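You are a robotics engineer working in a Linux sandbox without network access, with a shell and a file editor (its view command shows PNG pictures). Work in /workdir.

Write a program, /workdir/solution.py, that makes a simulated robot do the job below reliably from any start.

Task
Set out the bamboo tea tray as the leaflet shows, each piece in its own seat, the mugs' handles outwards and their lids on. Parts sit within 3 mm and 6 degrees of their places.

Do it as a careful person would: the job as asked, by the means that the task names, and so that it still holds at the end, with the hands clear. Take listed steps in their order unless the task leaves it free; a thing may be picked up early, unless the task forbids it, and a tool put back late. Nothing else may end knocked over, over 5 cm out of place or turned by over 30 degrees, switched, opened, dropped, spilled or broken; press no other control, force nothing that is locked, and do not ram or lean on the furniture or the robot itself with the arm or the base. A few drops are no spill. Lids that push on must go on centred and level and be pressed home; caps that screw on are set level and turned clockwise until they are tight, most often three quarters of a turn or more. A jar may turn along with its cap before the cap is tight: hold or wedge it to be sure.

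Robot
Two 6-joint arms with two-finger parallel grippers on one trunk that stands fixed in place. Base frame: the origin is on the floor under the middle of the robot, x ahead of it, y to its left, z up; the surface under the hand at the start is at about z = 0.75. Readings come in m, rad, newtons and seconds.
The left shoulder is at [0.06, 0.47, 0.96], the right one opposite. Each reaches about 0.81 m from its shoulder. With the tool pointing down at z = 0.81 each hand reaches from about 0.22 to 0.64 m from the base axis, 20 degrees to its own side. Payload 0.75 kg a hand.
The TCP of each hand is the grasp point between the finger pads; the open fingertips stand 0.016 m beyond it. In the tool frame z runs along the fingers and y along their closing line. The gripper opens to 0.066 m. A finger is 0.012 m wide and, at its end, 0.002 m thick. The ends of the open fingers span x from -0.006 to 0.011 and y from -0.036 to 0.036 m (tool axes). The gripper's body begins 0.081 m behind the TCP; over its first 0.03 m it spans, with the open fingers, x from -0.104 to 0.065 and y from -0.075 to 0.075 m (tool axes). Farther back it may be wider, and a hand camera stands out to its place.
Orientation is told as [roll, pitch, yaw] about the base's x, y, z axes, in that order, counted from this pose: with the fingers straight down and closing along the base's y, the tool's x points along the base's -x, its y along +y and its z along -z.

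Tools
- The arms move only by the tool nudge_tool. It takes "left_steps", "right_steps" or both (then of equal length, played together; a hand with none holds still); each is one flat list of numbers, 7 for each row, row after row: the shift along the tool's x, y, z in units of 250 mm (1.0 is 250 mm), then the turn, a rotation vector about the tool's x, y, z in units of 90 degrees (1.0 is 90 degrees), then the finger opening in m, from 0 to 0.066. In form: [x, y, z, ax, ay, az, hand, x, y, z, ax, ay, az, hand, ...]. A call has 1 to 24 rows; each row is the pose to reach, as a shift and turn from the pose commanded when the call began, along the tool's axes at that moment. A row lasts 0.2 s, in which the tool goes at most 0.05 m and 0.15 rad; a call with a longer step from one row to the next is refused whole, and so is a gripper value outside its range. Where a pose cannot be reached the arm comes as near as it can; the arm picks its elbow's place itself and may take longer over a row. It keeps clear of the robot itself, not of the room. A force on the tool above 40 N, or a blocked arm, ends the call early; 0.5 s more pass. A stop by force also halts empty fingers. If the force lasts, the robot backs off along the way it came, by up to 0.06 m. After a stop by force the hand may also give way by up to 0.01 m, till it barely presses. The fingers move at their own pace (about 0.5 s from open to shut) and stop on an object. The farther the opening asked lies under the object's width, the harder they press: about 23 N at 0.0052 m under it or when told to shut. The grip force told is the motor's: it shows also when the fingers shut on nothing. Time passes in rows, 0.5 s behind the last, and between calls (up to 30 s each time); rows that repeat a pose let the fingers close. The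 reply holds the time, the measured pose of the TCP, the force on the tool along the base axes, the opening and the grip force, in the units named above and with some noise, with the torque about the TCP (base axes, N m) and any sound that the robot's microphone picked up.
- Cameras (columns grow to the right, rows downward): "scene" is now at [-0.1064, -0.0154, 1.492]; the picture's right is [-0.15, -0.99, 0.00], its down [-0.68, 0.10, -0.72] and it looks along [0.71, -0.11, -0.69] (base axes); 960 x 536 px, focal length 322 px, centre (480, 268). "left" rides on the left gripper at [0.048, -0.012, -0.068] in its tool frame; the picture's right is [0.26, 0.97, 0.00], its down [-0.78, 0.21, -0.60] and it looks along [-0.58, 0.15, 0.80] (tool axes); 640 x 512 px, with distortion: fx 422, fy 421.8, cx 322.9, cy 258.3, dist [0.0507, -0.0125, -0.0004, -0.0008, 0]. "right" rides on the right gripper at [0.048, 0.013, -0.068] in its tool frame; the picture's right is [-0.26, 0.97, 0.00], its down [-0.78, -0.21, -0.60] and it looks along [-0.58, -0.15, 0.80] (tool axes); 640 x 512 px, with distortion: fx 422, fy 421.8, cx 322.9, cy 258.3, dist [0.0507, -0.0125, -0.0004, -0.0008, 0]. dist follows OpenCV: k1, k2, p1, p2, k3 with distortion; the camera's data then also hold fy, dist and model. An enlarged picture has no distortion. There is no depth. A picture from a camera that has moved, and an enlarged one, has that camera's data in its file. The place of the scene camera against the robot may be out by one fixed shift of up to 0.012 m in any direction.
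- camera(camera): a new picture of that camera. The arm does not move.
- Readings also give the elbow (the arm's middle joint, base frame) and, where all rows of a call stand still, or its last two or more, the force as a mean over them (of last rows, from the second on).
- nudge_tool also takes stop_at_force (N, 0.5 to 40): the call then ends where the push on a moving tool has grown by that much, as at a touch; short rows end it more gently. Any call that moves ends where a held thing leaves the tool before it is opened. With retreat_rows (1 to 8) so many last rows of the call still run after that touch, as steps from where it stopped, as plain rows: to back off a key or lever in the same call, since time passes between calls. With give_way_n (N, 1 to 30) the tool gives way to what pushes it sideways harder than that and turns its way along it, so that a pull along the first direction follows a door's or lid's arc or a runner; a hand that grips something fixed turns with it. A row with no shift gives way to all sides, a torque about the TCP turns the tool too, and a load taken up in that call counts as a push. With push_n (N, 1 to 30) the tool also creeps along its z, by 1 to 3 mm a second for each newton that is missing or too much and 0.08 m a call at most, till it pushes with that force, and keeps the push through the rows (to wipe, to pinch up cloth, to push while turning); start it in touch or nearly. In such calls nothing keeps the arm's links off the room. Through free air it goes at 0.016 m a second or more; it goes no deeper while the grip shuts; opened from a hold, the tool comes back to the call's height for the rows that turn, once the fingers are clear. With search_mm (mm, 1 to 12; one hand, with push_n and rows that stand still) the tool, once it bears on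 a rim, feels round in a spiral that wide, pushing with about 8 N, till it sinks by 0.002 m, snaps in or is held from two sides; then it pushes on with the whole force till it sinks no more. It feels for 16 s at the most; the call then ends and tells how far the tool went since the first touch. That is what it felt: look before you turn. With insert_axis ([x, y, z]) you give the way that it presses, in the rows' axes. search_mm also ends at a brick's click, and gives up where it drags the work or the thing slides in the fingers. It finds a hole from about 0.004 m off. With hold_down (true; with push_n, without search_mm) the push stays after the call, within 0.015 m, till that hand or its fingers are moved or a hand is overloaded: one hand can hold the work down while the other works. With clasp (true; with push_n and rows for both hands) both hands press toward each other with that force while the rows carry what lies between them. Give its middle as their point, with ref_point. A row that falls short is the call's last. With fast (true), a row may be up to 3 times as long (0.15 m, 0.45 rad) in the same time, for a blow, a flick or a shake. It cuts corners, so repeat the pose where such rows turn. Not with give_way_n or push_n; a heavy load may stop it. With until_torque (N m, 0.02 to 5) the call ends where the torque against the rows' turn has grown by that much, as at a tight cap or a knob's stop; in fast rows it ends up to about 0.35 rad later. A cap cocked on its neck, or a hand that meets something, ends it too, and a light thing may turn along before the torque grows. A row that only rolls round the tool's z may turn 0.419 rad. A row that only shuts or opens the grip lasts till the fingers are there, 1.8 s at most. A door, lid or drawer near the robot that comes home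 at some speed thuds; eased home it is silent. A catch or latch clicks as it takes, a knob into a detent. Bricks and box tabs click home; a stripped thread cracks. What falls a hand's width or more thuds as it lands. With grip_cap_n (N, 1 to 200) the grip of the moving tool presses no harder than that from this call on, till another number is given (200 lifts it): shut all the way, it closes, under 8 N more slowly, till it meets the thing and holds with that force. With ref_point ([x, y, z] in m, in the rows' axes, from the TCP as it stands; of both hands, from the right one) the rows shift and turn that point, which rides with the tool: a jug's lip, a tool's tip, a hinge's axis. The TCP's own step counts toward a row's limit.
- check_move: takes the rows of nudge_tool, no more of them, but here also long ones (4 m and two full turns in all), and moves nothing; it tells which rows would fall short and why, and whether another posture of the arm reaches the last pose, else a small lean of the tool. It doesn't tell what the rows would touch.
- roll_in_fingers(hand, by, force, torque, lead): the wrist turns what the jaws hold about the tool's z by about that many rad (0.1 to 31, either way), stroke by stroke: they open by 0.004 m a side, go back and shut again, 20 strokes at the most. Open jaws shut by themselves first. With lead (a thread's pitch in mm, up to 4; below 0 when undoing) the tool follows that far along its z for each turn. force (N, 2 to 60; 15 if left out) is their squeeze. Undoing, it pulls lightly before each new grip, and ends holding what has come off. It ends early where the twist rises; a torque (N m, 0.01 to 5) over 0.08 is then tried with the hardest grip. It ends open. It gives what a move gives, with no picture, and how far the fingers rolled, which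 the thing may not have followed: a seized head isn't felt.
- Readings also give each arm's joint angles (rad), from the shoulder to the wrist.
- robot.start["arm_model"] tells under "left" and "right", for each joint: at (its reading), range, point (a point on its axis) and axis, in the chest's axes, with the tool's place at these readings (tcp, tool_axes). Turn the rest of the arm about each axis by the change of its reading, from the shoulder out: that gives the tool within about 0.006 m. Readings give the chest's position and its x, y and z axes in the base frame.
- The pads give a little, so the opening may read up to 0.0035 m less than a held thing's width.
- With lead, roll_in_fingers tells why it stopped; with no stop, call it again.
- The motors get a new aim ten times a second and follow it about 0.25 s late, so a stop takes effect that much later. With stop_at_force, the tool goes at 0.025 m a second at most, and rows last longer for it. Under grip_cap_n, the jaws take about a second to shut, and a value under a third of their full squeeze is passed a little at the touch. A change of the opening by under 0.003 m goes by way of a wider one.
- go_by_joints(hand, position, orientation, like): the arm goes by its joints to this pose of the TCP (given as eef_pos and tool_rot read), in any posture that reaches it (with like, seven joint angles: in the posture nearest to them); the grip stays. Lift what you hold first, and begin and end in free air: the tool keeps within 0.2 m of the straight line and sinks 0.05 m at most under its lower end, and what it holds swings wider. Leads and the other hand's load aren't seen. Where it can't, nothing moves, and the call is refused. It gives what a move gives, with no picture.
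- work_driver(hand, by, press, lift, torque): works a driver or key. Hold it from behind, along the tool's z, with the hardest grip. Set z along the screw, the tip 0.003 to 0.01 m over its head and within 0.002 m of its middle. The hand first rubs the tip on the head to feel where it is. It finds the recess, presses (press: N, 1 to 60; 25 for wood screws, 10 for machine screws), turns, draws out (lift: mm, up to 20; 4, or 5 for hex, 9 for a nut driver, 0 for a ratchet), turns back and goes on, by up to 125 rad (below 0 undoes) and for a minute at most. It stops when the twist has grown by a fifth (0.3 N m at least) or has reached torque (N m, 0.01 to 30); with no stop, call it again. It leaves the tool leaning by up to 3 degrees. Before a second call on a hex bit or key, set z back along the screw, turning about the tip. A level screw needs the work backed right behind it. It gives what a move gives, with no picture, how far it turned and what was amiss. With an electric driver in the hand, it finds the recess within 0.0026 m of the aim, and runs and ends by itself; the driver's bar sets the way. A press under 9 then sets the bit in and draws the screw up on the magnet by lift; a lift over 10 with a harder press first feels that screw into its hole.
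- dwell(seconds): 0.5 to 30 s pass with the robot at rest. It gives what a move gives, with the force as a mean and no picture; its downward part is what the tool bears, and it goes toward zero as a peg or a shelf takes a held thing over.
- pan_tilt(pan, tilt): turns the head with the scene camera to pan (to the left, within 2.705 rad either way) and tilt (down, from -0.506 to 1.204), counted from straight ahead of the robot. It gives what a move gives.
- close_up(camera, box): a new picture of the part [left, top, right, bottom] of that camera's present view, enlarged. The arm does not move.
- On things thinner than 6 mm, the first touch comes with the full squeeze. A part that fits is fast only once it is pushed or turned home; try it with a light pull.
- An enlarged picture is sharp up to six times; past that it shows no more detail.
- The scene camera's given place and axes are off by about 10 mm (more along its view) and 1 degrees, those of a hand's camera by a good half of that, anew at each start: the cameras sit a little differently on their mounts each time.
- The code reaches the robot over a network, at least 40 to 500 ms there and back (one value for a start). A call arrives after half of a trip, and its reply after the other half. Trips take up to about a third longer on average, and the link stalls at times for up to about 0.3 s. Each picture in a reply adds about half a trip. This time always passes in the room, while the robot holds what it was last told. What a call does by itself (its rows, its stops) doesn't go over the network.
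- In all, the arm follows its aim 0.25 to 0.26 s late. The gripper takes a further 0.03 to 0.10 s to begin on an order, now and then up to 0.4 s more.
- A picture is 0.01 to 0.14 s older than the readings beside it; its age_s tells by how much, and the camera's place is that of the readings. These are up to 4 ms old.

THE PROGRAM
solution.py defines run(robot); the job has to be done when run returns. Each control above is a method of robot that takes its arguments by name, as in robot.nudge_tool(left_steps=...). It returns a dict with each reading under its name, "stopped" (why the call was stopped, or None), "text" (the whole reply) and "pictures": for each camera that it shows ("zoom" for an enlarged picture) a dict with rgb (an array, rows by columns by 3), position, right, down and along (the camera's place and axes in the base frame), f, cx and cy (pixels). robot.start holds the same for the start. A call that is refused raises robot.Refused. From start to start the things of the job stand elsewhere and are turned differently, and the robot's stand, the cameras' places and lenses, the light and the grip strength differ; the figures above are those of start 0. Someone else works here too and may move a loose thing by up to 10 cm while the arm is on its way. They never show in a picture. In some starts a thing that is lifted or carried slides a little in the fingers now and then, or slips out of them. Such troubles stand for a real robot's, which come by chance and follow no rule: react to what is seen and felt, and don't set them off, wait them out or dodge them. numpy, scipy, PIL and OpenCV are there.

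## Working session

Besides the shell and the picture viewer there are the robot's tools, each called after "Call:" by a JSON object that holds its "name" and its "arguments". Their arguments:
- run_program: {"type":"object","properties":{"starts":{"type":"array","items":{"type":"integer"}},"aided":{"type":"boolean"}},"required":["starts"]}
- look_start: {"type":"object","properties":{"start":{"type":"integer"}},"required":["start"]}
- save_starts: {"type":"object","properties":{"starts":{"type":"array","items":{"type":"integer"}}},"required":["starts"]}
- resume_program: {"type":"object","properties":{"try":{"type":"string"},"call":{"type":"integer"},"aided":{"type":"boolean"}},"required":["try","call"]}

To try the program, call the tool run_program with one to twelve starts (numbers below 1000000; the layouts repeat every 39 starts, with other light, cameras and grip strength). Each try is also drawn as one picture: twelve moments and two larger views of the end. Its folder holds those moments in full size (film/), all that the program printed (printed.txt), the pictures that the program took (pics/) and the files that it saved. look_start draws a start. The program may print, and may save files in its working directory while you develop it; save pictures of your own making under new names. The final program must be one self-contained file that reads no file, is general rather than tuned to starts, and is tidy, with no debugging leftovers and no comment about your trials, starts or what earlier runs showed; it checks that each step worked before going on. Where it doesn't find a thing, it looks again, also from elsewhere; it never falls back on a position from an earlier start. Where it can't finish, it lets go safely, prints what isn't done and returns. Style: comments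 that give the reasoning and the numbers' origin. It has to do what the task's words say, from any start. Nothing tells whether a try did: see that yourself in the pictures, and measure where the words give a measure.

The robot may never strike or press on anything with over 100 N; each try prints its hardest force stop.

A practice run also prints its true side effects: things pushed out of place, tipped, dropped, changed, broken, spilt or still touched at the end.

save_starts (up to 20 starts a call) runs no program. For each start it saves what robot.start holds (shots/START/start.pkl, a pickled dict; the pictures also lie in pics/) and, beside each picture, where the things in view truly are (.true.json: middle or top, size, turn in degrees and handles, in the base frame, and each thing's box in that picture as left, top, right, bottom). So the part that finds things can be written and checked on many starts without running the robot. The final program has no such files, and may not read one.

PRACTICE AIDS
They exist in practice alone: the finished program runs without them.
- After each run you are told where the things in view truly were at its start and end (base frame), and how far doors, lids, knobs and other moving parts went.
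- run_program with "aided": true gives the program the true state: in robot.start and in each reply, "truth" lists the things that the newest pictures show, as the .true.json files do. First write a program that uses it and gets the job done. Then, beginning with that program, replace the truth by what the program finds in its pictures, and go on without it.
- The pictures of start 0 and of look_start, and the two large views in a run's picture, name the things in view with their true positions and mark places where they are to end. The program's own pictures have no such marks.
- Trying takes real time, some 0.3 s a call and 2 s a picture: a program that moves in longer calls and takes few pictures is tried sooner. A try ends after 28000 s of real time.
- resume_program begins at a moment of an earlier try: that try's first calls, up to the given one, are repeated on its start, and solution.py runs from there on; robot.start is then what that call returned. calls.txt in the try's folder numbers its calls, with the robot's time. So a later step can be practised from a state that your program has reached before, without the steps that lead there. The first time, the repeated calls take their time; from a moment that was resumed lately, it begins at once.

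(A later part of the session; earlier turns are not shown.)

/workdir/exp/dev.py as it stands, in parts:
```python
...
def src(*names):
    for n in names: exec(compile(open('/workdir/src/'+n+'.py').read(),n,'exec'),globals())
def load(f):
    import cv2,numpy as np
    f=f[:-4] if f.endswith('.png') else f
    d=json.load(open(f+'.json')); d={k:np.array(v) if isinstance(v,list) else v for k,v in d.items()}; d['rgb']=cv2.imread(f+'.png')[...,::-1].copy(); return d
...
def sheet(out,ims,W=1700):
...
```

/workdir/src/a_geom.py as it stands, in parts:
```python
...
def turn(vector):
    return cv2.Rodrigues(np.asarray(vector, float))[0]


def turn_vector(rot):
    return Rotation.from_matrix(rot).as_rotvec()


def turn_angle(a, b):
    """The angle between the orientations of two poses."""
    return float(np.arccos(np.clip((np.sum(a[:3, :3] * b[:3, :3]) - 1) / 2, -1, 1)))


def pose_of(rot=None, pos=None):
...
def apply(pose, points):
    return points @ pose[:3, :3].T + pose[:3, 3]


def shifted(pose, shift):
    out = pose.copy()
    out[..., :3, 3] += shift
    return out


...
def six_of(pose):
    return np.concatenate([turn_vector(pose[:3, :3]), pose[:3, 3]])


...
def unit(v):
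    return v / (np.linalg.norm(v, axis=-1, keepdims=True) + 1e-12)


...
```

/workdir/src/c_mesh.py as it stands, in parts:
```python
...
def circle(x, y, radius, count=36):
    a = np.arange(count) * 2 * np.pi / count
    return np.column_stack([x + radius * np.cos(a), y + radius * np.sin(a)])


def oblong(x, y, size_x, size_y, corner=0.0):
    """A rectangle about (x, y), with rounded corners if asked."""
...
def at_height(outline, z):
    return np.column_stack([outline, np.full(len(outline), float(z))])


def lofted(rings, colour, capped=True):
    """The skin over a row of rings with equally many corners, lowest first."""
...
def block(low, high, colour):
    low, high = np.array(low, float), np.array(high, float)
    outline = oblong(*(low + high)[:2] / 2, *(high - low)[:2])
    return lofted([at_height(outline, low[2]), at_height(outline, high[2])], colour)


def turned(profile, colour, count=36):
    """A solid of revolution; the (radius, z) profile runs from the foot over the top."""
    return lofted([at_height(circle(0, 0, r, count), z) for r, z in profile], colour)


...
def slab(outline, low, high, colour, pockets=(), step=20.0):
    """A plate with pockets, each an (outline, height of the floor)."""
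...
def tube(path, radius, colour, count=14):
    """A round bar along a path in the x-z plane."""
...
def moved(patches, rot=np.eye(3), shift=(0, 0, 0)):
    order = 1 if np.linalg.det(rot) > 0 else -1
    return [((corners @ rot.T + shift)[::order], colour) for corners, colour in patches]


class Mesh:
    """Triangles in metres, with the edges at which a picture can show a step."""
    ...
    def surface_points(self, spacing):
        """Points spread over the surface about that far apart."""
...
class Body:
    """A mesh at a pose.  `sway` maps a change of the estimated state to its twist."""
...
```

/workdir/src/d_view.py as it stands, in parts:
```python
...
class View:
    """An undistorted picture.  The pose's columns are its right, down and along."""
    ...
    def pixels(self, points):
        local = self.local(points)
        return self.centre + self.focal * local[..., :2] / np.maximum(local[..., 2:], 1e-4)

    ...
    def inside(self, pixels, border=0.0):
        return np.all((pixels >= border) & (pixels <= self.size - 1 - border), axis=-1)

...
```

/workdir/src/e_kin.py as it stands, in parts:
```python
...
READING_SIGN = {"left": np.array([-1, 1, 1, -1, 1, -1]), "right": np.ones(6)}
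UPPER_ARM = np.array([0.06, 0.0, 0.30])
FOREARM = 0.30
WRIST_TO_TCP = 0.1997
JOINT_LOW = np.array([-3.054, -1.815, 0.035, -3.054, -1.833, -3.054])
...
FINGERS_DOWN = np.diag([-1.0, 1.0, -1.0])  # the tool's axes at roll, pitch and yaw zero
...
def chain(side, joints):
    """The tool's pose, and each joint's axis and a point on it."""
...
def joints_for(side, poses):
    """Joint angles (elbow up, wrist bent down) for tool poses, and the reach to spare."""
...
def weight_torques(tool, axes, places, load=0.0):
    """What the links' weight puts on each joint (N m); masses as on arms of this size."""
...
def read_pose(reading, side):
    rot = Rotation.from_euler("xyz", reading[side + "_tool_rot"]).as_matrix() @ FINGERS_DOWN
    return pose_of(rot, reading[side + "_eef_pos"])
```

View /workdir/tmp/a.png

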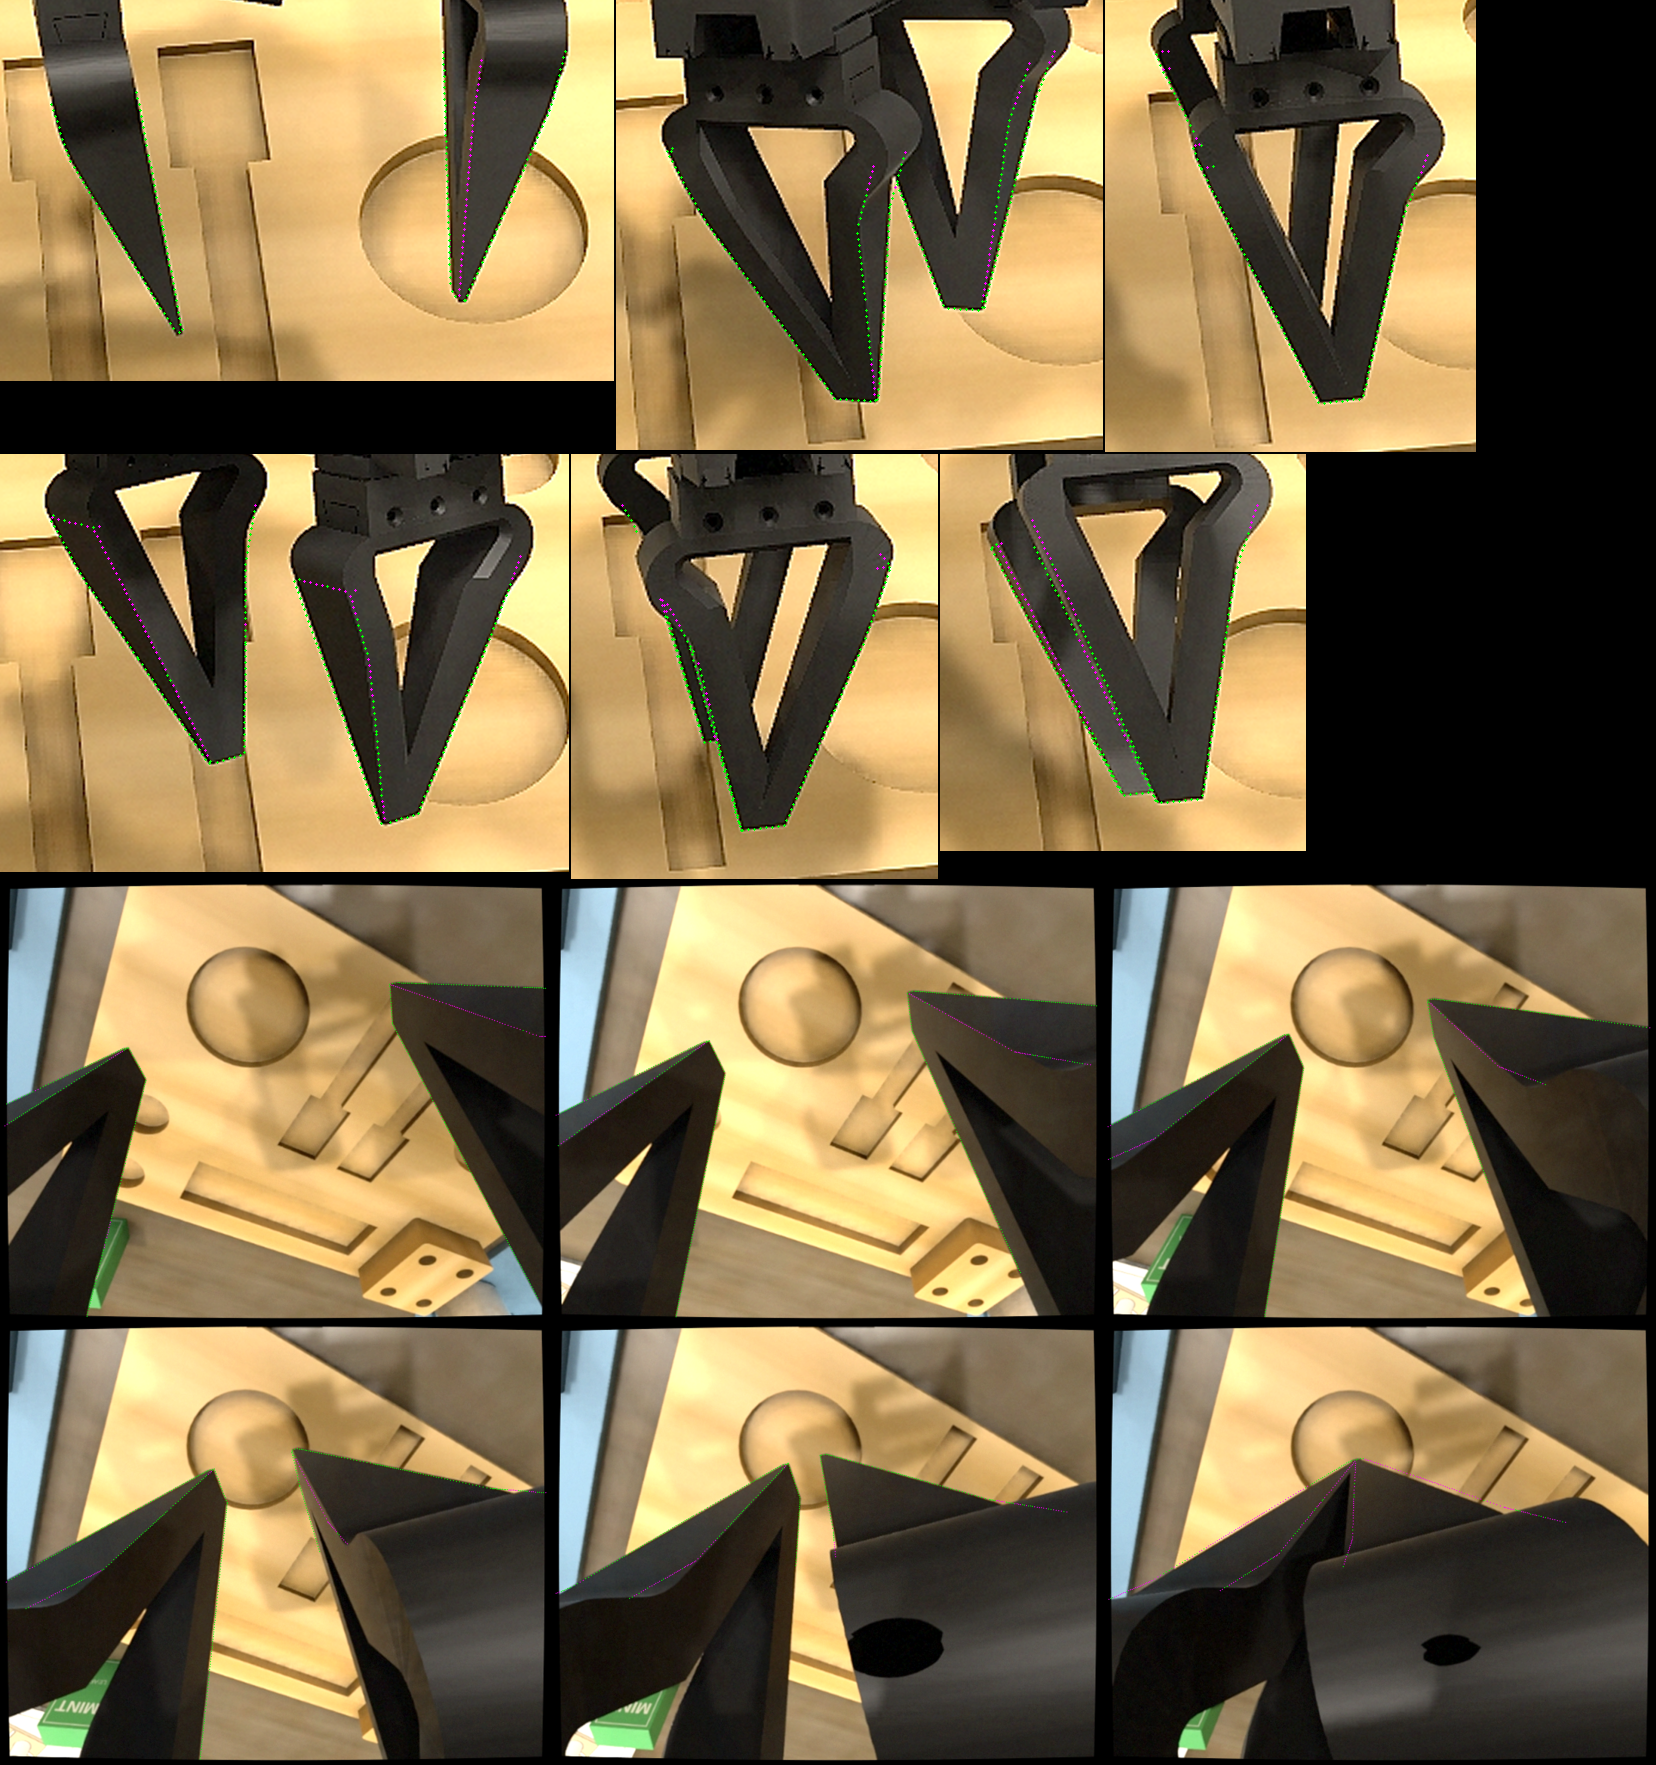

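```bash
cd /workdir
cat > src/c_things.py <<'E'
# --------------------------------------------------------------------------
# The things of the job.  Sizes are in mm and were measured by fitting these
# models to enlarged camera pictures; colours are those of a lit, level face.
# Each frame has its origin in the middle of the foot and z up.
# --------------------------------------------------------------------------

COUNTER = (64, 56, 42)
BAMBOO = (128, 103, 60)
FELT = (74, 100, 114)
WOOD = (98, 54, 33)
CHINA = (170, 166, 155)
STEEL = (115, 113, 108)
FOIL = (46, 83, 137)
RED, YELLOW, GREEN = (135, 46, 40), (169, 130, 36), (53, 106, 58)
BLACK = (22, 22, 21)

TRAY_TOP, BLOCK_TOP, MAT_TOP = 16, 40, 8
STICK_HOLES = [(95, 108), (95, 146), (45, 108), (45, 146)]
MILK_POCKETS = [(90, -128), (32, -128)]
MUG_POCKETS = [(-62, 96), (-62, -96)]
ORGANISER_POCKET = (75, -3)
SPOON_GROOVES = (24, -24)
DIVIDER_GROOVES = (25, -25)
RACK_HOLES = [(-114.5, y) for y in (75, 25, -25, -75)]
DIVIDER_SLOTS = [(-34.5, 90), (-34.5, 40)]


def dimmed(colour):
    return tuple(0.8 * c for c in colour)


def box(low, high):
    """A solid for the distance checks: (is round, middle, half sizes)."""
    low, high = np.array(low) * MM, np.array(high) * MM
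    return False, (low + high) / 2, (high - low) / 2


def ring(inner, outer, low, high, x=0, y=0):
    """An upright tube; its half sizes are half the wall, the wall's radius and half the height."""
    inner = inner or -outer
    return (True, np.array([x, y, (low + high) / 2]) * MM,
            np.array([outer - inner, outer + inner, high - low]) * MM / 2)


class Kind:
    """What the things of one sort share.

    spins: how many turns about its z leave it alike (0 for a round thing).
    rests: the axes of its own that can point up when it lies loose.
    """

    def __init__(self, name, patches, solids, colours=(), spins=1, rests=(Z,), mass=0.02):
        self.name, self.solids, self.colours = name, solids, colours
        self.spins, self.rests, self.mass = spins, [unit(np.array(r, float)) for r in rests], mass
        self.mesh = Mesh(patches)
        self.skin = self.mesh.surface_points(max(5 * MM, self.mesh.radius / 7))

    def likes(self, count=24):
        """The turns in its own frame that leave it alike."""
        angles = np.linspace(0, 2 * np.pi, self.spins or count, endpoint=False)
        return np.array([pose_of(turn(a * Z)) for a in angles])


def tray_kind():
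    groove = np.array([(-114, -8.3), (-32, -8.3), (-32, -15.2), (14, -15.2),
                       (14, 15.2), (-32, 15.2), (-32, 8.3), (-114, 8.3)])
    pockets = ([(circle(x, y, 34), 4) for x, y in MUG_POCKETS]
               + [(circle(x, y, 16.4, 28), 4) for x, y in MILK_POCKETS]
               + [(groove + [0, y], 11) for y in SPOON_GROOVES]
               + [(oblong(*ORGANISER_POCKET, 44, 156), 6)])
    patches = slab(oblong(0, 0, 240, 340, 12), 0, TRAY_TOP, BAMBOO, pockets, 19.3)
    patches += slab(oblong(70, 127, 84, 70, 4), TRAY_TOP, BLOCK_TOP, BAMBOO,
                    [(circle(x, y, 6.8, 20), TRAY_TOP + 1) for x, y in STICK_HOLES], 19.3)
    return Kind("tray", patches, [box((-120, -170, 0), (120, 170, TRAY_TOP)),
                                  box((28, 92, 0), (112, 162, BLOCK_TOP))], [BAMBOO])


def left_mat_kind():
    patches = slab(oblong(0, 0, 340, 234.5, 10), 0, MAT_TOP, FELT, step=500)
    solids = [box((-170, -117, 0), (170, 117, MAT_TOP))]
    for x, length in ((123, 28), (24.5, 20), (-37.5, 28), (-136, 20)):  # rests for the spoons
        patches += slab(oblong(x, 0, length, 23, 1), MAT_TOP, 14, FELT, step=500)
        solids.append(box((x - length / 2, -11.5, 0), (x + length / 2, 11.5, 14)))
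    return Kind("left mat", patches, solids, [FELT])


def right_mat_kind():
    patches = slab(oblong(0, 0, 310, 234.5, 10), 0, MAT_TOP, FELT, step=500)
    patches += slab(oblong(-114.5, 0, 30, 180, 5), MAT_TOP, 32, FELT,
                    [(circle(x, y, 6.8, 20), MAT_TOP + 1) for x, y in RACK_HOLES], 19.3)
    solids = [box((-155, -117, 0), (155, 117, MAT_TOP)), box((-130, -90, 0), (-99, 90, 32))]
    for x, y in DIVIDER_SLOTS:
        patches += slab(oblong(x, y, 46, 14.5, 2), MAT_TOP, 22, FELT,
                        [(oblong(x, y, 35, 5), MAT_TOP + 1)], 9.3)
        solids.append(box((x - 23, y - 7.5, 0), (x + 23, y + 7.5, 22)))
    return Kind("right mat", patches, solids, [FELT])


def stick_kind(name, colour):
    profile = [(4.7, 0), (6, 3), (6, 82), (4.7, 85)]
    return Kind(name, turned(profile, colour, 20), [ring(0, 6, 0, 85)], [colour], 0, (Z, X), 0.005)


def organiser_kind():
    side = [(15, -73)]
    for y in sorted(DIVIDER_GROOVES):
        side += [(15, y - 2.5), (17.5, y - 2.5), (17.5, y + 2.5), (15, y + 2.5)]
    side = np.array(side + [(15, 73)])
    patches = slab(oblong(0, 0, 42, 154), 0, 40, WOOD, [(np.vstack([side, -side]), 4)], 7.3)
    solids = [box((15, -77, 0), (21, 77, 40)), box((-21, -77, 0), (-15, 77, 40)),
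              box((-21, 73, 0), (21, 77, 40)), box((-21, -77, 0), (21, -73, 40)),
              box((-21, -77, 0), (21, 77, 4))]
    return Kind("organiser", patches, solids, [WOOD], 2, (Z, X, -Z), 0.08)


def cuboid_kind(name, size, colour, rests):
    low, high = (-size[0] / 2, -size[1] / 2, 0), (size[0] / 2, size[1] / 2, size[2])
    return Kind(name, block(low, high, colour), [box(low, high)], [colour], 2, rests)


def milk_kind():
    profile = [(13.8, 0), (14.7, 1), (17.4, 25.2), (19.5, 25.2), (19.5, 26)]
    return Kind("milk", turned(profile, [CHINA, CHINA, FOIL, FOIL], 28),
                [ring(0, 15.5, 0, 13), ring(0, 17, 13, 25), ring(0, 19.5, 24.5, 26)],
                [FOIL, CHINA], 0, (Z, (0.98, 0, 0.19), -Z), 0.015)


def mug_kind():
    bend = np.linspace(0, np.pi / 2, 5)
    handle = ([(31, 21.3)] + [(45.4 + 16.6 * np.sin(a), 41 - 16.6 * np.cos(a)) for a in bend]
              + [(50 + 12 * np.cos(a), 58.3 + 12 * np.sin(a)) for a in bend] + [(32, 70.3)])
    profile = [(28.3, 0), (31.9, 3.6), (34, 85), (30, 85), (28, 5)]
    patches = turned(profile, [CHINA] * 3 + [dimmed(CHINA)]) + tube(handle, 4.9, CHINA)
    solids = [ring(29.7, 33.8, 55, 85), ring(28.5, 33, 0, 55), ring(0, 31, 0, 5),
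              box((33, -5, 18), (67, 5, 75))]
    return Kind("mug", patches, solids, [CHINA], 1, (Z,), 0.22)


def spoon_kind():
    def rim(scale, z):
        return at_height(circle(0, 0, scale, 28) * [20, 12.9] + [42, 0], z)

    def section(x, half, top):
        return np.array([(x, -half, top - 3), (x, half, top - 3), (x, half, top), (x, -half, top)])

    shine = (150, 148, 140)
    patches = lofted([rim(0.3, 0), rim(0.75, 2.6), rim(1, 6.4)], shine)
    patches += lofted([section(-61.5, 4.1, 3), section(-56, 5, 3.3), section(6.7, 2.6, 11.3),
                       section(23, 2.7, 7.3)], shine)
    solids = [box((22, -12, 1), (62, 12, 6.4)), box((-25, -3.3, 5), (22, 3.3, 11)),
              box((-62, -5, 0), (-25, 5, 7))]
    return Kind("spoon", patches, solids, [CHINA], 1, (Z, -Z))


def infuser_kind():
    profile = [(21.8, 0), (24, 2.3), (28, 52), (33, 52), (33, 54.5), (28, 54.5), (28, 64),
               (24.5, 64), (21, 3)]
    patches = turned(profile, [dimmed(STEEL)] * 3 + [STEEL] * 4 + [dimmed(STEEL)])
    solids = [ring(24.5, 28, 30, 64), ring(22, 26, 0, 30), ring(0, 24, 0, 3), ring(26, 33, 52, 54.5)]
    return Kind("infuser", patches, solids, [CHINA], 0, (Z, (0.985, 0, 0.17), -Z), 0.05)


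def lid_kind():
    profile = [(23, 0), (23, 5), (30, 5), (30, 10.1), (28.7, 11.4), (8, 11.4), (8, 26), (6, 28)]
    return Kind("lid", turned(profile, WOOD), [ring(0, 23, 0, 5), ring(0, 30, 5, 11.4),
                                               ring(0, 8, 11, 28)],
                [WOOD], 0, (Z, (0.6, 0, -0.8)), 0.025)


KINDS = {kind.name: kind for kind in (
    tray_kind(), left_mat_kind(), right_mat_kind(), organiser_kind(), milk_kind(), mug_kind(),
    spoon_kind(), infuser_kind(), lid_kind(),
    stick_kind("sugar stick", CHINA), stick_kind("coffee stick", WOOD),
    cuboid_kind("divider", (34, 4, 52), BAMBOO, (Y,)),
    cuboid_kind("red carton", (27, 43, 64), RED, (Z, X, Y)),
    cuboid_kind("yellow carton", (27, 43, 64), YELLOW, (Z, X, Y)),
    cuboid_kind("green carton", (27, 43, 64), GREEN, (Z, X, Y)))}


def distances(solids, points):
    """From each point to the nearest of some solids; negative inside."""
    nearest = np.full(len(points), np.inf)
    for is_round, middle, half in solids:
        local = points - middle
        if is_round:
            over = np.column_stack([np.abs(np.hypot(local[:, 0], local[:, 1]) - half[1]) - half[0],
                                    np.abs(local[:, 2]) - half[2]])
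        else:
            over = np.abs(local) - half
        outside = np.linalg.norm(np.maximum(over, 0), axis=1)
        nearest = np.minimum(nearest, outside + np.minimum(over.max(axis=1), 0))
    return nearest


# --------------------------------------------------------------------------
# The hand, in mm along the tool's axes, fitted to its outline in the pictures.
# --------------------------------------------------------------------------

# Sections of a finger: z, its span in x, and its inner and outer face counted
# from half the opening.  The inner face slopes by 6 degrees, so the tips grip.
FINGER = [(-47, -25.4, 24.6, 7.0, 26.6), (-30, -18.8, 17.7, 4.9, 23.1),
          (-10, -11.3, 14.0, 2.7, 14.0), (17.2, -1.2, 8.7, 0.0, 1.6)]
FINGER_ROOT = ((-28, 7, -62), (30, 28, -46))
PAD = np.array([3.7, 0, 14]) * MM  # where the tips bear on what they hold
HAND_BLOCKS = [((-26, -77, -100), (22, 77, -62)),  # rail
               ((-40, -26, -140), (24, 26, -95)),  # motor
               ((-108, -23, -136), (-40, 23, -92)),  # unused camera housing
               ((-30, -30, -225), (30, 30, -140))]  # wrist
CAMERA_BLOCK = ((38, -2, -92), (68, 28, -62))  # on the right hand; mirrored on the left


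def finger_patches():
    return lofted([np.array([(a, inner, z), (b, inner, z), (b, outer, z), (a, outer, z)])
                   for z, a, b, inner, outer in FINGER], BLACK)


def both_fingers(patches, opening):
    return [patch for sign in (1, -1) for patch in
            moved(patches, np.diag([1, sign, 1]), (0, sign * opening / 2 / MM, 0))]


def hand_patches(side):
    camera = moved(block(*CAMERA_BLOCK, BLACK), np.diag([1, 1 if side == "right" else -1, 1]))
    return [patch for low, high in HAND_BLOCKS for patch in block(low, high, BLACK)] + camera
E
cat > tmp/a.py <<'E'
exec(open('/workdir/exp/dev.py').read()); src('a_geom','c_mesh','c_things','d_view','e_kin')
OUT=pickle.load(open('tmp/A.pkl','rb')); O=OUT[2]; x=O['x']; s='right'; ims=[]
for f,kw,r,pr in O['pics'][24:35]:
    q=np.array(r[s+'_joint angles'])[[0,1,3,4,5,6]]; T,ax,pl=chain(s,q+x[:6]); v=View(load(f),'scene'); v.pose=O['scene']
    im=(255*np.clip(v.rgb/255*2,0,1)**0.7).astype(np.uint8)[...,::-1].copy()
    b=Body('h',Mesh(hand_patches(s)+both_fingers(finger_patches()+block(*FINGER_ROOT,BLACK),0.066)),T)
    for e in b.mesh.edges:
        p=v.pixels(apply(T,b.mesh.points[e])).astype(int); cv2.line(im,tuple(p[0].tolist()),tuple(p[1].tolist()),(0,255,0),1)
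    p=v.pixels(pl[[2,3]]).astype(int); cv2.line(im,tuple(p[0].tolist()),tuple(p[1].tolist()),(0,0,255),1)
    ims.append(im[:,180:740])
sheet('tmp/a.png',[ims[i] for i in (0,3,5,7,8,10)],1700)
E
python tmp/a.py
```

```text
(no output)
```

View /workdir/tmp/a.png

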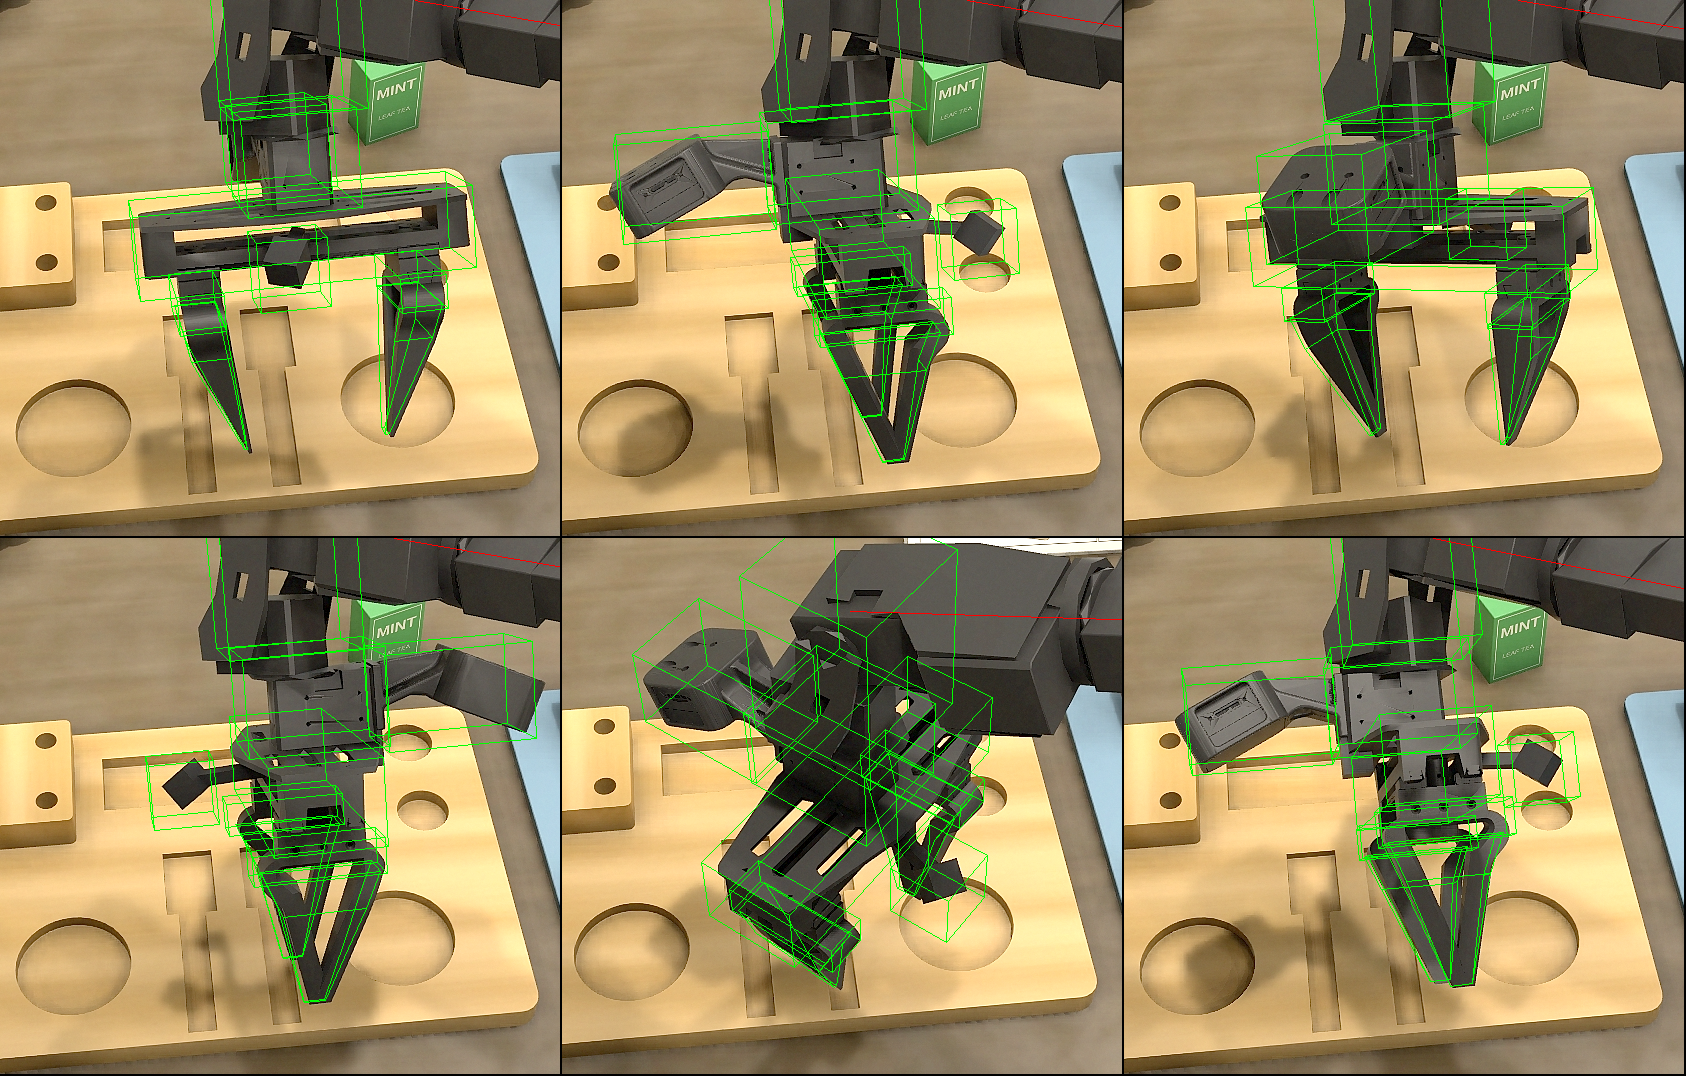

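```bash
cd /workdir; cat > tmp/a.py <<'E'
exec(open('/workdir/exp/dev.py').read()); src('a_geom','c_mesh','d_view','e_kin')
from scipy.optimize import least_squares
np.set_printoptions(precision=2,suppress=True,linewidth=190)
M={s:[] for s in SIDES}
for st in range(20):
    r=pickle.load(open(f'shots/{st}/start.pkl','rb'))
    for s in SIDES:
        m=inv(read_pose(r,s))@View(r['pictures'][s],s).told; M[s].append(m)
for s in SIDES: print(s,np.mean([m[:3,3] for m in M[s]],0)*1e3,np.std([six_of(inv(M[s][0])@m) for m in M[s]],0)*1e3)
R=[]
for f in glob.glob('runs/00[345]*/log.pkl'):
    for n,kw,r,t in pickle.load(open(f,'rb')):
        if 'right_eef_pos' in r:
            for s in SIDES: R.append((s,tuple(np.array(r[s+'_joint angles'])[[0,1,3,4,5,6]]*READING_SIGN[s]),read_pose(r,s)))
R=list({(s,q):(s,q,T) for s,q,T in R}.values()); print(len(R))
def res(x):
    global UPPER_ARM,FOREARM,WRIST_TO_TCP
    UPPER_ARM=np.array([x[0],0,x[1]]); FOREARM=x[2]; WRIST_TO_TCP=x[3]; SHOULDER['left']=np.array([x[4],x[5],x[6]]); SHOULDER['right']=np.array([x[4],-x[5],x[6]])
    return np.ravel([np.r_[turn_vector(T[:3,:3]@(F:=chain(s,q)[0])[:3,:3].T)*0.3,T[:3,3]-F[:3,3]] for s,q,T in R[::2]])
o=least_squares(res,[.06,.3,.3,.1997,.06,.47,.96],x_scale=.001); print(o.x*1e3,o.fun.reshape(-1,6).std(0)*1e3)
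# friction against load: last two same-direction moves
X_=[];
for f in glob.glob('runs/00[345]*/log.pkl'):
    prev={s:None for s in SIDES}
    for n,kw,r,t in pickle.load(open(f,'rb')):
        s=kw.get('hand') or ('right' if 'right_steps' in kw else 'left' if 'left_steps' in kw else None); tag=kw.get('tag')
        if s is None or tag is None: continue
        qc=tag[1][-1] if isinstance(tag,tuple) else joints_for(s,tag)[0]; qm=joints_for(s,read_pose(r,s))[0]
        if prev[s] is not None and np.abs(qm-qc).max()<0.09: X_.append((n=='go_by_joints',qc,qm,qm-prev[s],weight_torques(*chain(s,qm)),s=='left'))
        prev[s]=qm
g,qc,qm,dq,tq,lf=map(np.array,zip(*X_)); e=qm-qc
for nm,sel in (('joints',g),('nudge',~g)):
  for j in range(6):
    k=sel&(np.abs(dq[:,j])>0.004); sg=np.sign(dq[k,j]); A=np.c_[np.ones(k.sum()),tq[k,j],sg,sg*np.abs(tq[k,j])]; c=np.linalg.lstsq(A,e[k,j],rcond=None)[0]
    print(nm,j,k.sum(),'const,sag,band,band*load',c*1e3,'rms',(A@c-e[k,j]).std()*1e3,'tq',np.percentile(tq[k,j],[5,95]))
E
python tmp/a.py
```

```text
left [ 47.53 -12.43 -68.04] [1.15 0.82 0.93 0.58 0.55 0.4 ]
right [ 47.16  12.44 -66.44] [0.97 0.8  0.85 0.4  0.43 2.42]
639
[ 59.6  300.   300.   199.84  60.02 470.03 960.12] [0.32 0.34 0.37 0.27 0.24 0.33]
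joints 0 164 const,sag,band,band*load [ 0.22  0.   -3.2   0.  ] rms 1.501282727087477 tq [0. 0.]
joints 1 157 const,sag,band,band*load [ 1.1   3.28 -8.5  -1.59] rms 6.082512551050292 tq [1.86 8.28]
joints 2 167 const,sag,band,band*load [ 6.41  0.08 -2.49 -2.31] rms 3.9683947901597807 tq [2.71 3.54]
joints 3 110 const,sag,band,band*load [-0.32 10.57 -2.28 -7.78] rms 3.6676018041476746 tq [-0.3   0.15]
joints 4 164 const,sag,band,band*load [-0.97  9.27 -3.9  -9.28] rms 3.7606041165816606 tq [-0.22  0.26]
joints 5 191 const,sag,band,band*load [ 0.09 24.13 -4.99 -2.5 ] rms 3.4809593948288935 tq [-0.01  0.04]
nudge 0 47 const,sag,band,band*load [-0.37  0.   -1.8   0.  ] rms 3.5250285769942282 tq [0. 0.]
nudge 1 58 const,sag,band,band*load [ 5.98  2.89 -3.99 -2.  ] rms 6.155127935669492 tq [5.18 9.02]
nudge 2 83 const,sag,band,band*load [-45.42  13.28  -8.82   0.87] rms 11.805624042700732 tq [3.29 3.87]
nudge 3 71 const,sag,band,band*load [-0.73 65.29 -1.6  85.81] rms 2.6824481089852203 tq [-0.04  0.03]
nudge 4 85 const,sag,band,band*load [  4.9  -13.96  -3.48   5.47] rms 7.928633126104954 tq [0.02 0.4 ]
nudge 5 63 const,sag,band,band*load [  -1.8   118.14    1.34 -702.9 ] rms 4.372742776304166 tq [-0.    0.01]
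```

```bash
cd /workdir; python - <<'E'
exec(open('/workdir/exp/dev.py').read()); src('a_geom','c_mesh','d_view','e_kin')
np.set_printoptions(precision=1,suppress=True,linewidth=190)
print([ (inv(read_pose(r:=pickle.load(open(f'shots/{st}/start.pkl','rb')),'right'))@View(r['pictures']['right'],'r').told)[2,3].round(4).item() for st in range(20)])
E
sed -i 's/UPPER_ARM = np.array(\[0.06, 0.0, 0.30\])/UPPER_ARM = np.array([0.0596, 0.0, 0.30])/; s/WRIST_TO_TCP = 0.1997/WRIST_TO_TCP = 0.1998/' src/e_kin.py
cat > solution.py <<'E'
exec(open('/workdir/exp/dev.py').read(),globals()); src('a_geom','e_kin')
import pickle
def sagband(side,q):
    t=weight_torques(*chain(side,q))
    return (np.array([0,1.1,0,0,-1,0])+np.array([0,3.28,2.4,10,9,20])*t)*1e-3,(np.array([2.5,8,3,3,3.5,4.5])+np.array([0,1.55,1.8,5,5,0])*np.abs(t))*1e-3
def tool(p,yaw=0,tilt=0,az=0): return pose_of(turn(az*Z)@turn(-tilt*Y)@turn((yaw-az)*Z)@FINGERS_DOWN,p)
class A:
    def __init__(s,robot,side,L): s.r,s.side,s.L=robot,side,L; s.w=0.066
    def read(s,r): s.q=joints_for(s.side,read_pose(r,s.side))[0]; s.qj=np.array(r[s.side+'_joint angles'])[[0,1,3,4,5,6]]*READING_SIGN[s.side]; s.m=(s.q+s.qj)/2; s.last=r
    def go(s,T):
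        r=s.r.go_by_joints(hand=s.side,position=T[:3,3].tolist(),orientation=Rotation.from_matrix(T[:3,:3]@FINGERS_DOWN).as_euler('xyz').tolist()); s.cmd=T.copy(); s.aim=joints_for(s.side,T)[0]; s.read(r); return r
    def play(s,qs,tag=None,**kw):
        out=[]; a=s.aim
        for q in qs:
            Ta,Tb=chain(s.side,a)[0],chain(s.side,q)[0]; n=int(np.ceil(max(np.linalg.norm(Ta[:3,3]-Tb[:3,3])/0.04,turn_angle(Ta,Tb)/0.11,1e-9)))
            out+=[a+(q-a)*(i+1)/n for i in range(n)]; a=q
        for k in range(0,len(out),20):
            rows=[]
            for q in out[k:k+20]: d=six_of(inv(s.cmd)@chain(s.side,q)[0]); rows+=list(d[3:]/.25)+list(d[:3]/(np.pi/2))+[s.w]
            m0=s.m; r=s.r.nudge_tool(**{s.side+'_steps':[float(x) for x in rows]},**kw); s.aim=out[k:k+20][-1]; s.cmd=chain(s.side,s.aim)[0]; s.read(r)
        s.L.append(dict(tag=tag,side=s.side,qs=np.array(qs),m0=m0,q=s.q,qj=s.qj,r={k:v for k,v in r.items() if k not in('truth','pictures')})); return r
    def to(s,q,n,hold,tag,centre=True,learn=0):
        sag,band=sagband(s.side,q); d=np.clip((q-s.m)/0.0007,-1,1); b=-sag+d*band-learn
        qs=[s.m+b]+[s.m+(q-s.m)*(i+1)/n+b for i in range(n)]+[q+b]*hold+[q-sag]*centre
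        s.play(qs,dict(tag,target=q,b=b,n=n,hold=hold))
def run(robot):
    L=[]; R=A(robot,'right',L); Lf=A(robot,'left',L); seed=int(abs(robot.start['left_eef_pos'][0])*1e4); rng=np.random.default_rng(seed)
    Lf.go(tool([0.2,0.55,1.1])); R.go(tool([0.3,-0.4,1.05]))
    for it in range(14):
        a=R
        while True:
            az=rng.uniform(0.0,0.9); rr=rng.uniform(0.3,0.72); tilt=rng.uniform(0,0.8)
            T=tool([0.06+rr*np.cos(az),-0.47+rr*np.sin(az),0.93],az+rng.uniform(-.8,.8),tilt,az+rng.uniform(-.6,.6)); q,sp=joints_for('right',T)
            if sp>0.015 and q[4]>0.4 and T[0,3]<0.62: break
        hold=[1,2,4][it%3]; up=joints_for('right',shifted(T,0.03*Z))[0]
        a.play([up-sagband('right',up)[0]],{'k':'far'})
        a.to(q,3,hold,{'k':'down30'})
        for k in range(3): a.to(q,1,hold,{'k':'fix%d'%k})
        p=robot.camera(camera='right')['pictures']['right']; L.append(dict(tag={'k':'pic'},pic={k:v for k,v in p.items() if k!='rgb'}))
        r=robot.dwell(seconds=2); a.read(r); L.append(dict(tag={'k':'dwell'},q=a.q,qj=a.qj))
        T=shifted(T,[*rng.normal(0,0.0015,2),0]); q=joints_for('right',T)[0]
        for k in range(2): a.to(q,1,hold,{'k':'side%d'%k})
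        T=shifted(T,-0.008*Z); q=joints_for('right',T)[0]; a.to(q,[2,4][it%2],hold,{'k':'down8'})
        T=shifted(T,-0.008*Z); q=joints_for('right',T)[0]; a.to(q,[2,4][it%2],hold,{'k':'down8b'},centre=False)
        T=shifted(T,0.008*Z); q=joints_for('right',T)[0]; a.to(q,2,hold,{'k':'up8'})
    pickle.dump(L,open('log.pkl','wb'))
    # how near may the hands come?
    out=open('near.txt','w')
    for tilt,dz in ((0.9,0.03),):
        TR=tool([0.34,0.0,0.99],1.05,tilt,1.05); TL=tool([0.34,0.0,0.99+dz],-1.05,tilt,-1.05); R.w=0.012; Lf.w=0.03
        R.play([joints_for('right',TR)[0]]); print(R.last['text'][:300],file=out)
        for back in (0.12,0.08,0.05,0.03,0.015,0.0,-0.01):
            T=TL@pose_of(None,[0,0,-back-0.012]); r=Lf.play([joints_for('left',T)[0]]); print(back,r['stopped'],(np.array(r['left_eef_pos'])-T[:3,3]).round(4),r['left_wrist_force'],[k for k in r if k not in robot.start],file=out)
        robot.camera(camera='left'); robot.close_up(camera='scene',box=[330,150,630,320])
        Lf.play([joints_for('left',TL@pose_of(None,[0,0,-0.12]))[0]])
    out.close()
E
```

```text
[-0.0669, -0.0583, -0.0666, -0.0668, -0.067, -0.067, -0.0672, -0.0666, -0.0666, -0.0667, -0.0668, -0.0667, -0.067, -0.0663, -0.0671, -0.067, -0.0671, -0.0671, -0.0668, -0.0671]
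```

Call:
{"name": "run_program", "arguments": {"starts": [1,2,4]}}

```text
start 1: the program crashed; ended at 295 s after 172 calls; force stops 0; side effects: none; picture: runs/006_start1/film.png
truly, at the start (base frame, m): bamboo tea tray middle [0.44, -0.095, 0.77], turned -90.0 degrees; infuser mug middle [0.575, 0.363, 0.793], turned -44.0 degrees; tea infuser middle [0.345, 0.14, 0.79], turned 92.0 degrees; wooden mug lid middle [0.259, 0.05, 0.764], turned 169.0 degrees; tray spoon middle [0.303, 0.23, 0.765], turned -114.0 degrees; infuser mug middle [0.627, 0.135, 0.797], turned -107.0 degrees; tea infuser middle [0.475, 0.165, 0.79], turned -13.0 degrees; wooden mug lid middle [0.251, 0.318, 0.769], turned 175.0 degrees; tray spoon middle [0.507, 0.232, 0.771], turned 88.0 degrees; tea organiser middle [0.54, -0.412, 0.778], turned -90.0 degrees; divider middle [0.385, -0.322, 0.784], turned -90.0 degrees; milk portion middle [0.385, -0.43, 0.771], turned -90.0 degrees; divider middle [0.385, -0.372, 0.784], turned -90.0 degrees; milk portion middle [0.307, -0.592, 0.763], turned 6.0 degrees; breakfast tea carton middle [0.465, -0.412, 0.79], turned -90.0 degrees; masala tea carton middle [0.465, -0.49, 0.79], turned -90.0 degrees
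truly, at the end (base frame, m): bamboo tea tray middle [0.44, -0.095, 0.77], turned -90.0 degrees; infuser mug middle [0.575, 0.363, 0.793], turned -44.0 degrees; tea infuser middle [0.345, 0.14, 0.79], turned 92.0 degrees; wooden mug lid middle [0.259, 0.05, 0.764], turned 169.0 degrees; tray spoon middle [0.303, 0.23, 0.765], turned -114.0 degrees; infuser mug middle [0.627, 0.135, 0.797], turned -107.0 degrees; tea infuser middle [0.475, 0.165, 0.79], turned -13.0 degrees; wooden mug lid middle [0.251, 0.318, 0.769], turned 175.0 degrees; tray spoon middle [0.507, 0.232, 0.771], turned 88.0 degrees; divider middle [0.385, -0.322, 0.784], turned -90.0 degrees; milk portion middle [0.385, -0.43, 0.771], turned -90.0 degrees; divider middle [0.385, -0.372, 0.784], turned -90.0 degrees; milk portion middle [0.307, -0.592, 0.763], turned 6.0 degrees; breakfast tea carton middle [0.465, -0.412, 0.79], turned -90.0 degrees; masala tea carton middle [0.465, -0.49, 0.79], turned -90.0 degrees; mint tea carton middle [0.611, -0.195, 0.782], turned 158.0 degrees
Traceback (most recent call last):
  File "solution.py", line 53, in run
    T=TL@pose_of(None,[0,0,-back-0.012]); r=Lf.play([joints_for('left',T)[0]]); print(back,r['stopped'],(np.array(r['left_eef_pos'])-T[:3,3]).round(4),r['left_wrist_force'],[k for k in r if k not in robot.start],file=out)
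                                            ~~~~~~~^^^^^^^^^^^^^^^^^^^^^^^^^^^
  File "solution.py", line 20, in play
    m0=s.m; r=s.r.nudge_tool(**{s.side+'_steps':[float(x) for x in rows]},**kw); s.aim=out[k:k+20][-1]; s.cmd=chain(s.side,s.aim)[0]; s.read(r)
              ~~~~~~~~~~~~~~^^^^^^^^^^^^^^^^^^^^^^^^^^^^^^^^^^^^^^^^^^^^^^^^^^^
Refused: row 11 steps farther than a row can; nothing moved

start 2: the program crashed; ended at 99 s after 51 calls; force stops 0; side effects: none; picture: runs/006_start2/film.png
truly, at the start (base frame, m): bamboo tea tray middle [0.44, -0.045, 0.77], turned -90.0 degrees; infuser mug middle [0.552, 0.428, 0.793], turned -165.0 degrees; tea infuser middle [0.436, 0.192, 0.79], turned 170.0 degrees; wooden mug lid middle [0.274, 0.374, 0.772], turned 15.0 degrees; tray spoon middle [0.355, 0.272, 0.771], turned -90.0 degrees; infuser mug middle [0.548, 0.192, 0.801], turned 90.0 degrees; tea infuser middle [0.419, 0.434, 0.782], turned -5.0 degrees; wooden mug lid middle [0.325, 0.196, 0.772], turned -90.0 degrees; tray spoon middle [0.548, 0.339, 0.764], turned 98.0 degrees; tea organiser middle [0.54, -0.362, 0.778], turned -90.0 degrees; divider middle [0.385, -0.272, 0.784], turned -90.0 degrees; milk portion middle [0.238, -0.105, 0.763], turned 81.0 degrees; divider middle [0.385, -0.322, 0.784], turned -90.0 degrees; milk portion middle [0.294, -0.54, 0.763], turned -146.0 degrees; breakfast tea carton middle [0.465, -0.362, 0.79], turned -90.0 degrees; masala tea carton middle [0.465, -0.44, 0.79], turned -90.0 degrees
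truly, at the end (base frame, m): bamboo tea tray middle [0.44, -0.045, 0.77], turned -90.0 degrees; infuser mug middle [0.552, 0.428, 0.793], turned -165.0 degrees; tea infuser middle [0.436, 0.192, 0.79], turned 170.0 degrees; wooden mug lid middle [0.274, 0.374, 0.772], turned 15.0 degrees; tray spoon middle [0.355, 0.272, 0.771], turned -90.0 degrees; infuser mug middle [0.548, 0.192, 0.801], turned 90.0 degrees; tea infuser middle [0.419, 0.434, 0.782], turned -5.0 degrees; wooden mug lid middle [0.325, 0.196, 0.772], turned -90.0 degrees; tray spoon middle [0.548, 0.339, 0.764], turned 98.0 degrees; tea organiser middle [0.54, -0.362, 0.778], turned -90.0 degrees; divider middle [0.385, -0.272, 0.784], turned -90.0 degrees; milk portion middle [0.238, -0.105, 0.763], turned 81.0 degrees; divider middle [0.385, -0.322, 0.784], turned -90.0 degrees; milk portion middle [0.294, -0.54, 0.763], turned -146.0 degrees; breakfast tea carton middle [0.465, -0.362, 0.79], turned -90.0 degrees; mint tea carton middle [0.621, -0.172, 0.782], turned 109.0 degrees
Traceback (most recent call last):
  File "solution.py", line 36, in run
    a.play([up-sagband('right',up)[0]],{'k':'far'})
    ~~~~~~^^^^^^^^^^^^^^^^^^^^^^^^^^^^^^^^^^^^^^^^^
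  File "solution.py", line 20, in play
    m0=s.m; r=s.r.nudge_tool(**{s.side+'_steps':[float(x) for x in rows]},**kw); s.aim=out[k:k+20][-1]; s.cmd=chain(s.side,s.aim)[0]; s.read(r)
              ~~~~~~~~~~~~~~^^^^^^^^^^^^^^^^^^^^^^^^^^^^^^^^^^^^^^^^^^^^^^^^^^^
Refused: row 8 steps farther than a row can; nothing moved

start 4: the program crashed; ended at 334 s after 172 calls; force stops 0; side effects: none; picture: runs/006_start4/film.png
truly, at the start (base frame, m): bamboo tea tray middle [0.49, -0.095, 0.77], turned -90.0 degrees; infuser mug middle [0.592, 0.362, 0.797], turned -35.0 degrees; tea infuser middle [0.464, 0.359, 0.786], turned 12.0 degrees; wooden mug lid middle [0.308, 0.311, 0.77], turned -89.0 degrees; tray spoon middle [0.378, 0.172, 0.764], turned -4.0 degrees; infuser mug middle [0.596, 0.146, 0.801], turned 0.0 degrees; tea infuser middle [0.443, 0.127, 0.79], turned 89.0 degrees; wooden mug lid middle [0.306, 0.138, 0.77], turned 20.0 degrees; tray spoon middle [0.629, 0.243, 0.761], turned 81.0 degrees; tea organiser middle [0.59, -0.412, 0.778], turned -90.0 degrees; divider middle [0.435, -0.322, 0.784], turned -90.0 degrees; milk portion middle [0.435, -0.43, 0.771], turned -90.0 degrees; divider middle [0.435, -0.372, 0.784], turned -90.0 degrees; milk portion middle [0.355, -0.591, 0.763], turned -85.0 degrees; breakfast tea carton middle [0.671, -0.25, 0.782], turned -50.0 degrees; masala tea carton middle [0.515, -0.49, 0.79], turned -90.0 degrees
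truly, at the end (base frame, m): bamboo tea tray middle [0.49, -0.095, 0.77], turned -90.0 degrees; infuser mug middle [0.592, 0.362, 0.797], turned -35.0 degrees; tea infuser middle [0.464, 0.359, 0.786], turned 12.0 degrees; wooden mug lid middle [0.308, 0.311, 0.77], turned -89.0 degrees; tray spoon middle [0.378, 0.172, 0.764], turned -4.0 degrees; infuser mug middle [0.596, 0.146, 0.801], turned 0.0 degrees; tea infuser middle [0.443, 0.127, 0.79], turned 89.0 degrees; wooden mug lid middle [0.306, 0.138, 0.77], turned 20.0 degrees; tray spoon middle [0.629, 0.243, 0.761], turned 81.0 degrees; divider middle [0.435, -0.322, 0.784], turned -90.0 degrees; milk portion middle [0.435, -0.43, 0.771], turned -90.0 degrees; divider middle [0.435, -0.372, 0.784], turned -90.0 degrees; milk portion middle [0.355, -0.591, 0.763], turned -85.0 degrees; breakfast tea carton middle [0.671, -0.25, 0.782], turned -50.0 degrees; masala tea carton middle [0.515, -0.49, 0.79], turned -90.0 degrees; mint tea carton middle [0.318, -0.237, 0.782], turned 126.0 degrees
Traceback (most recent call last):
  File "solution.py", line 53, in run
    T=TL@pose_of(None,[0,0,-back-0.012]); r=Lf.play([joints_for('left',T)[0]]); print(back,r['stopped'],(np.array(r['left_eef_pos'])-T[:3,3]).round(4),r['left_wrist_force'],[k for k in r if k not in robot.start],file=out)
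                                            ~~~~~~~^^^^^^^^^^^^^^^^^^^^^^^^^^^
  File "solution.py", line 20, in play
    m0=s.m; r=s.r.nudge_tool(**{s.side+'_steps':[float(x) for x in rows]},**kw); s.aim=out[k:k+20][-1]; s.cmd=chain(s.side,s.aim)[0]; s.read(r)
              ~~~~~~~~~~~~~~^^^^^^^^^^^^^^^^^^^^^^^^^^^^^^^^^^^^^^^^^^^^^^^^^^^
Refused: row 11 steps farther than a row can; nothing moved
```

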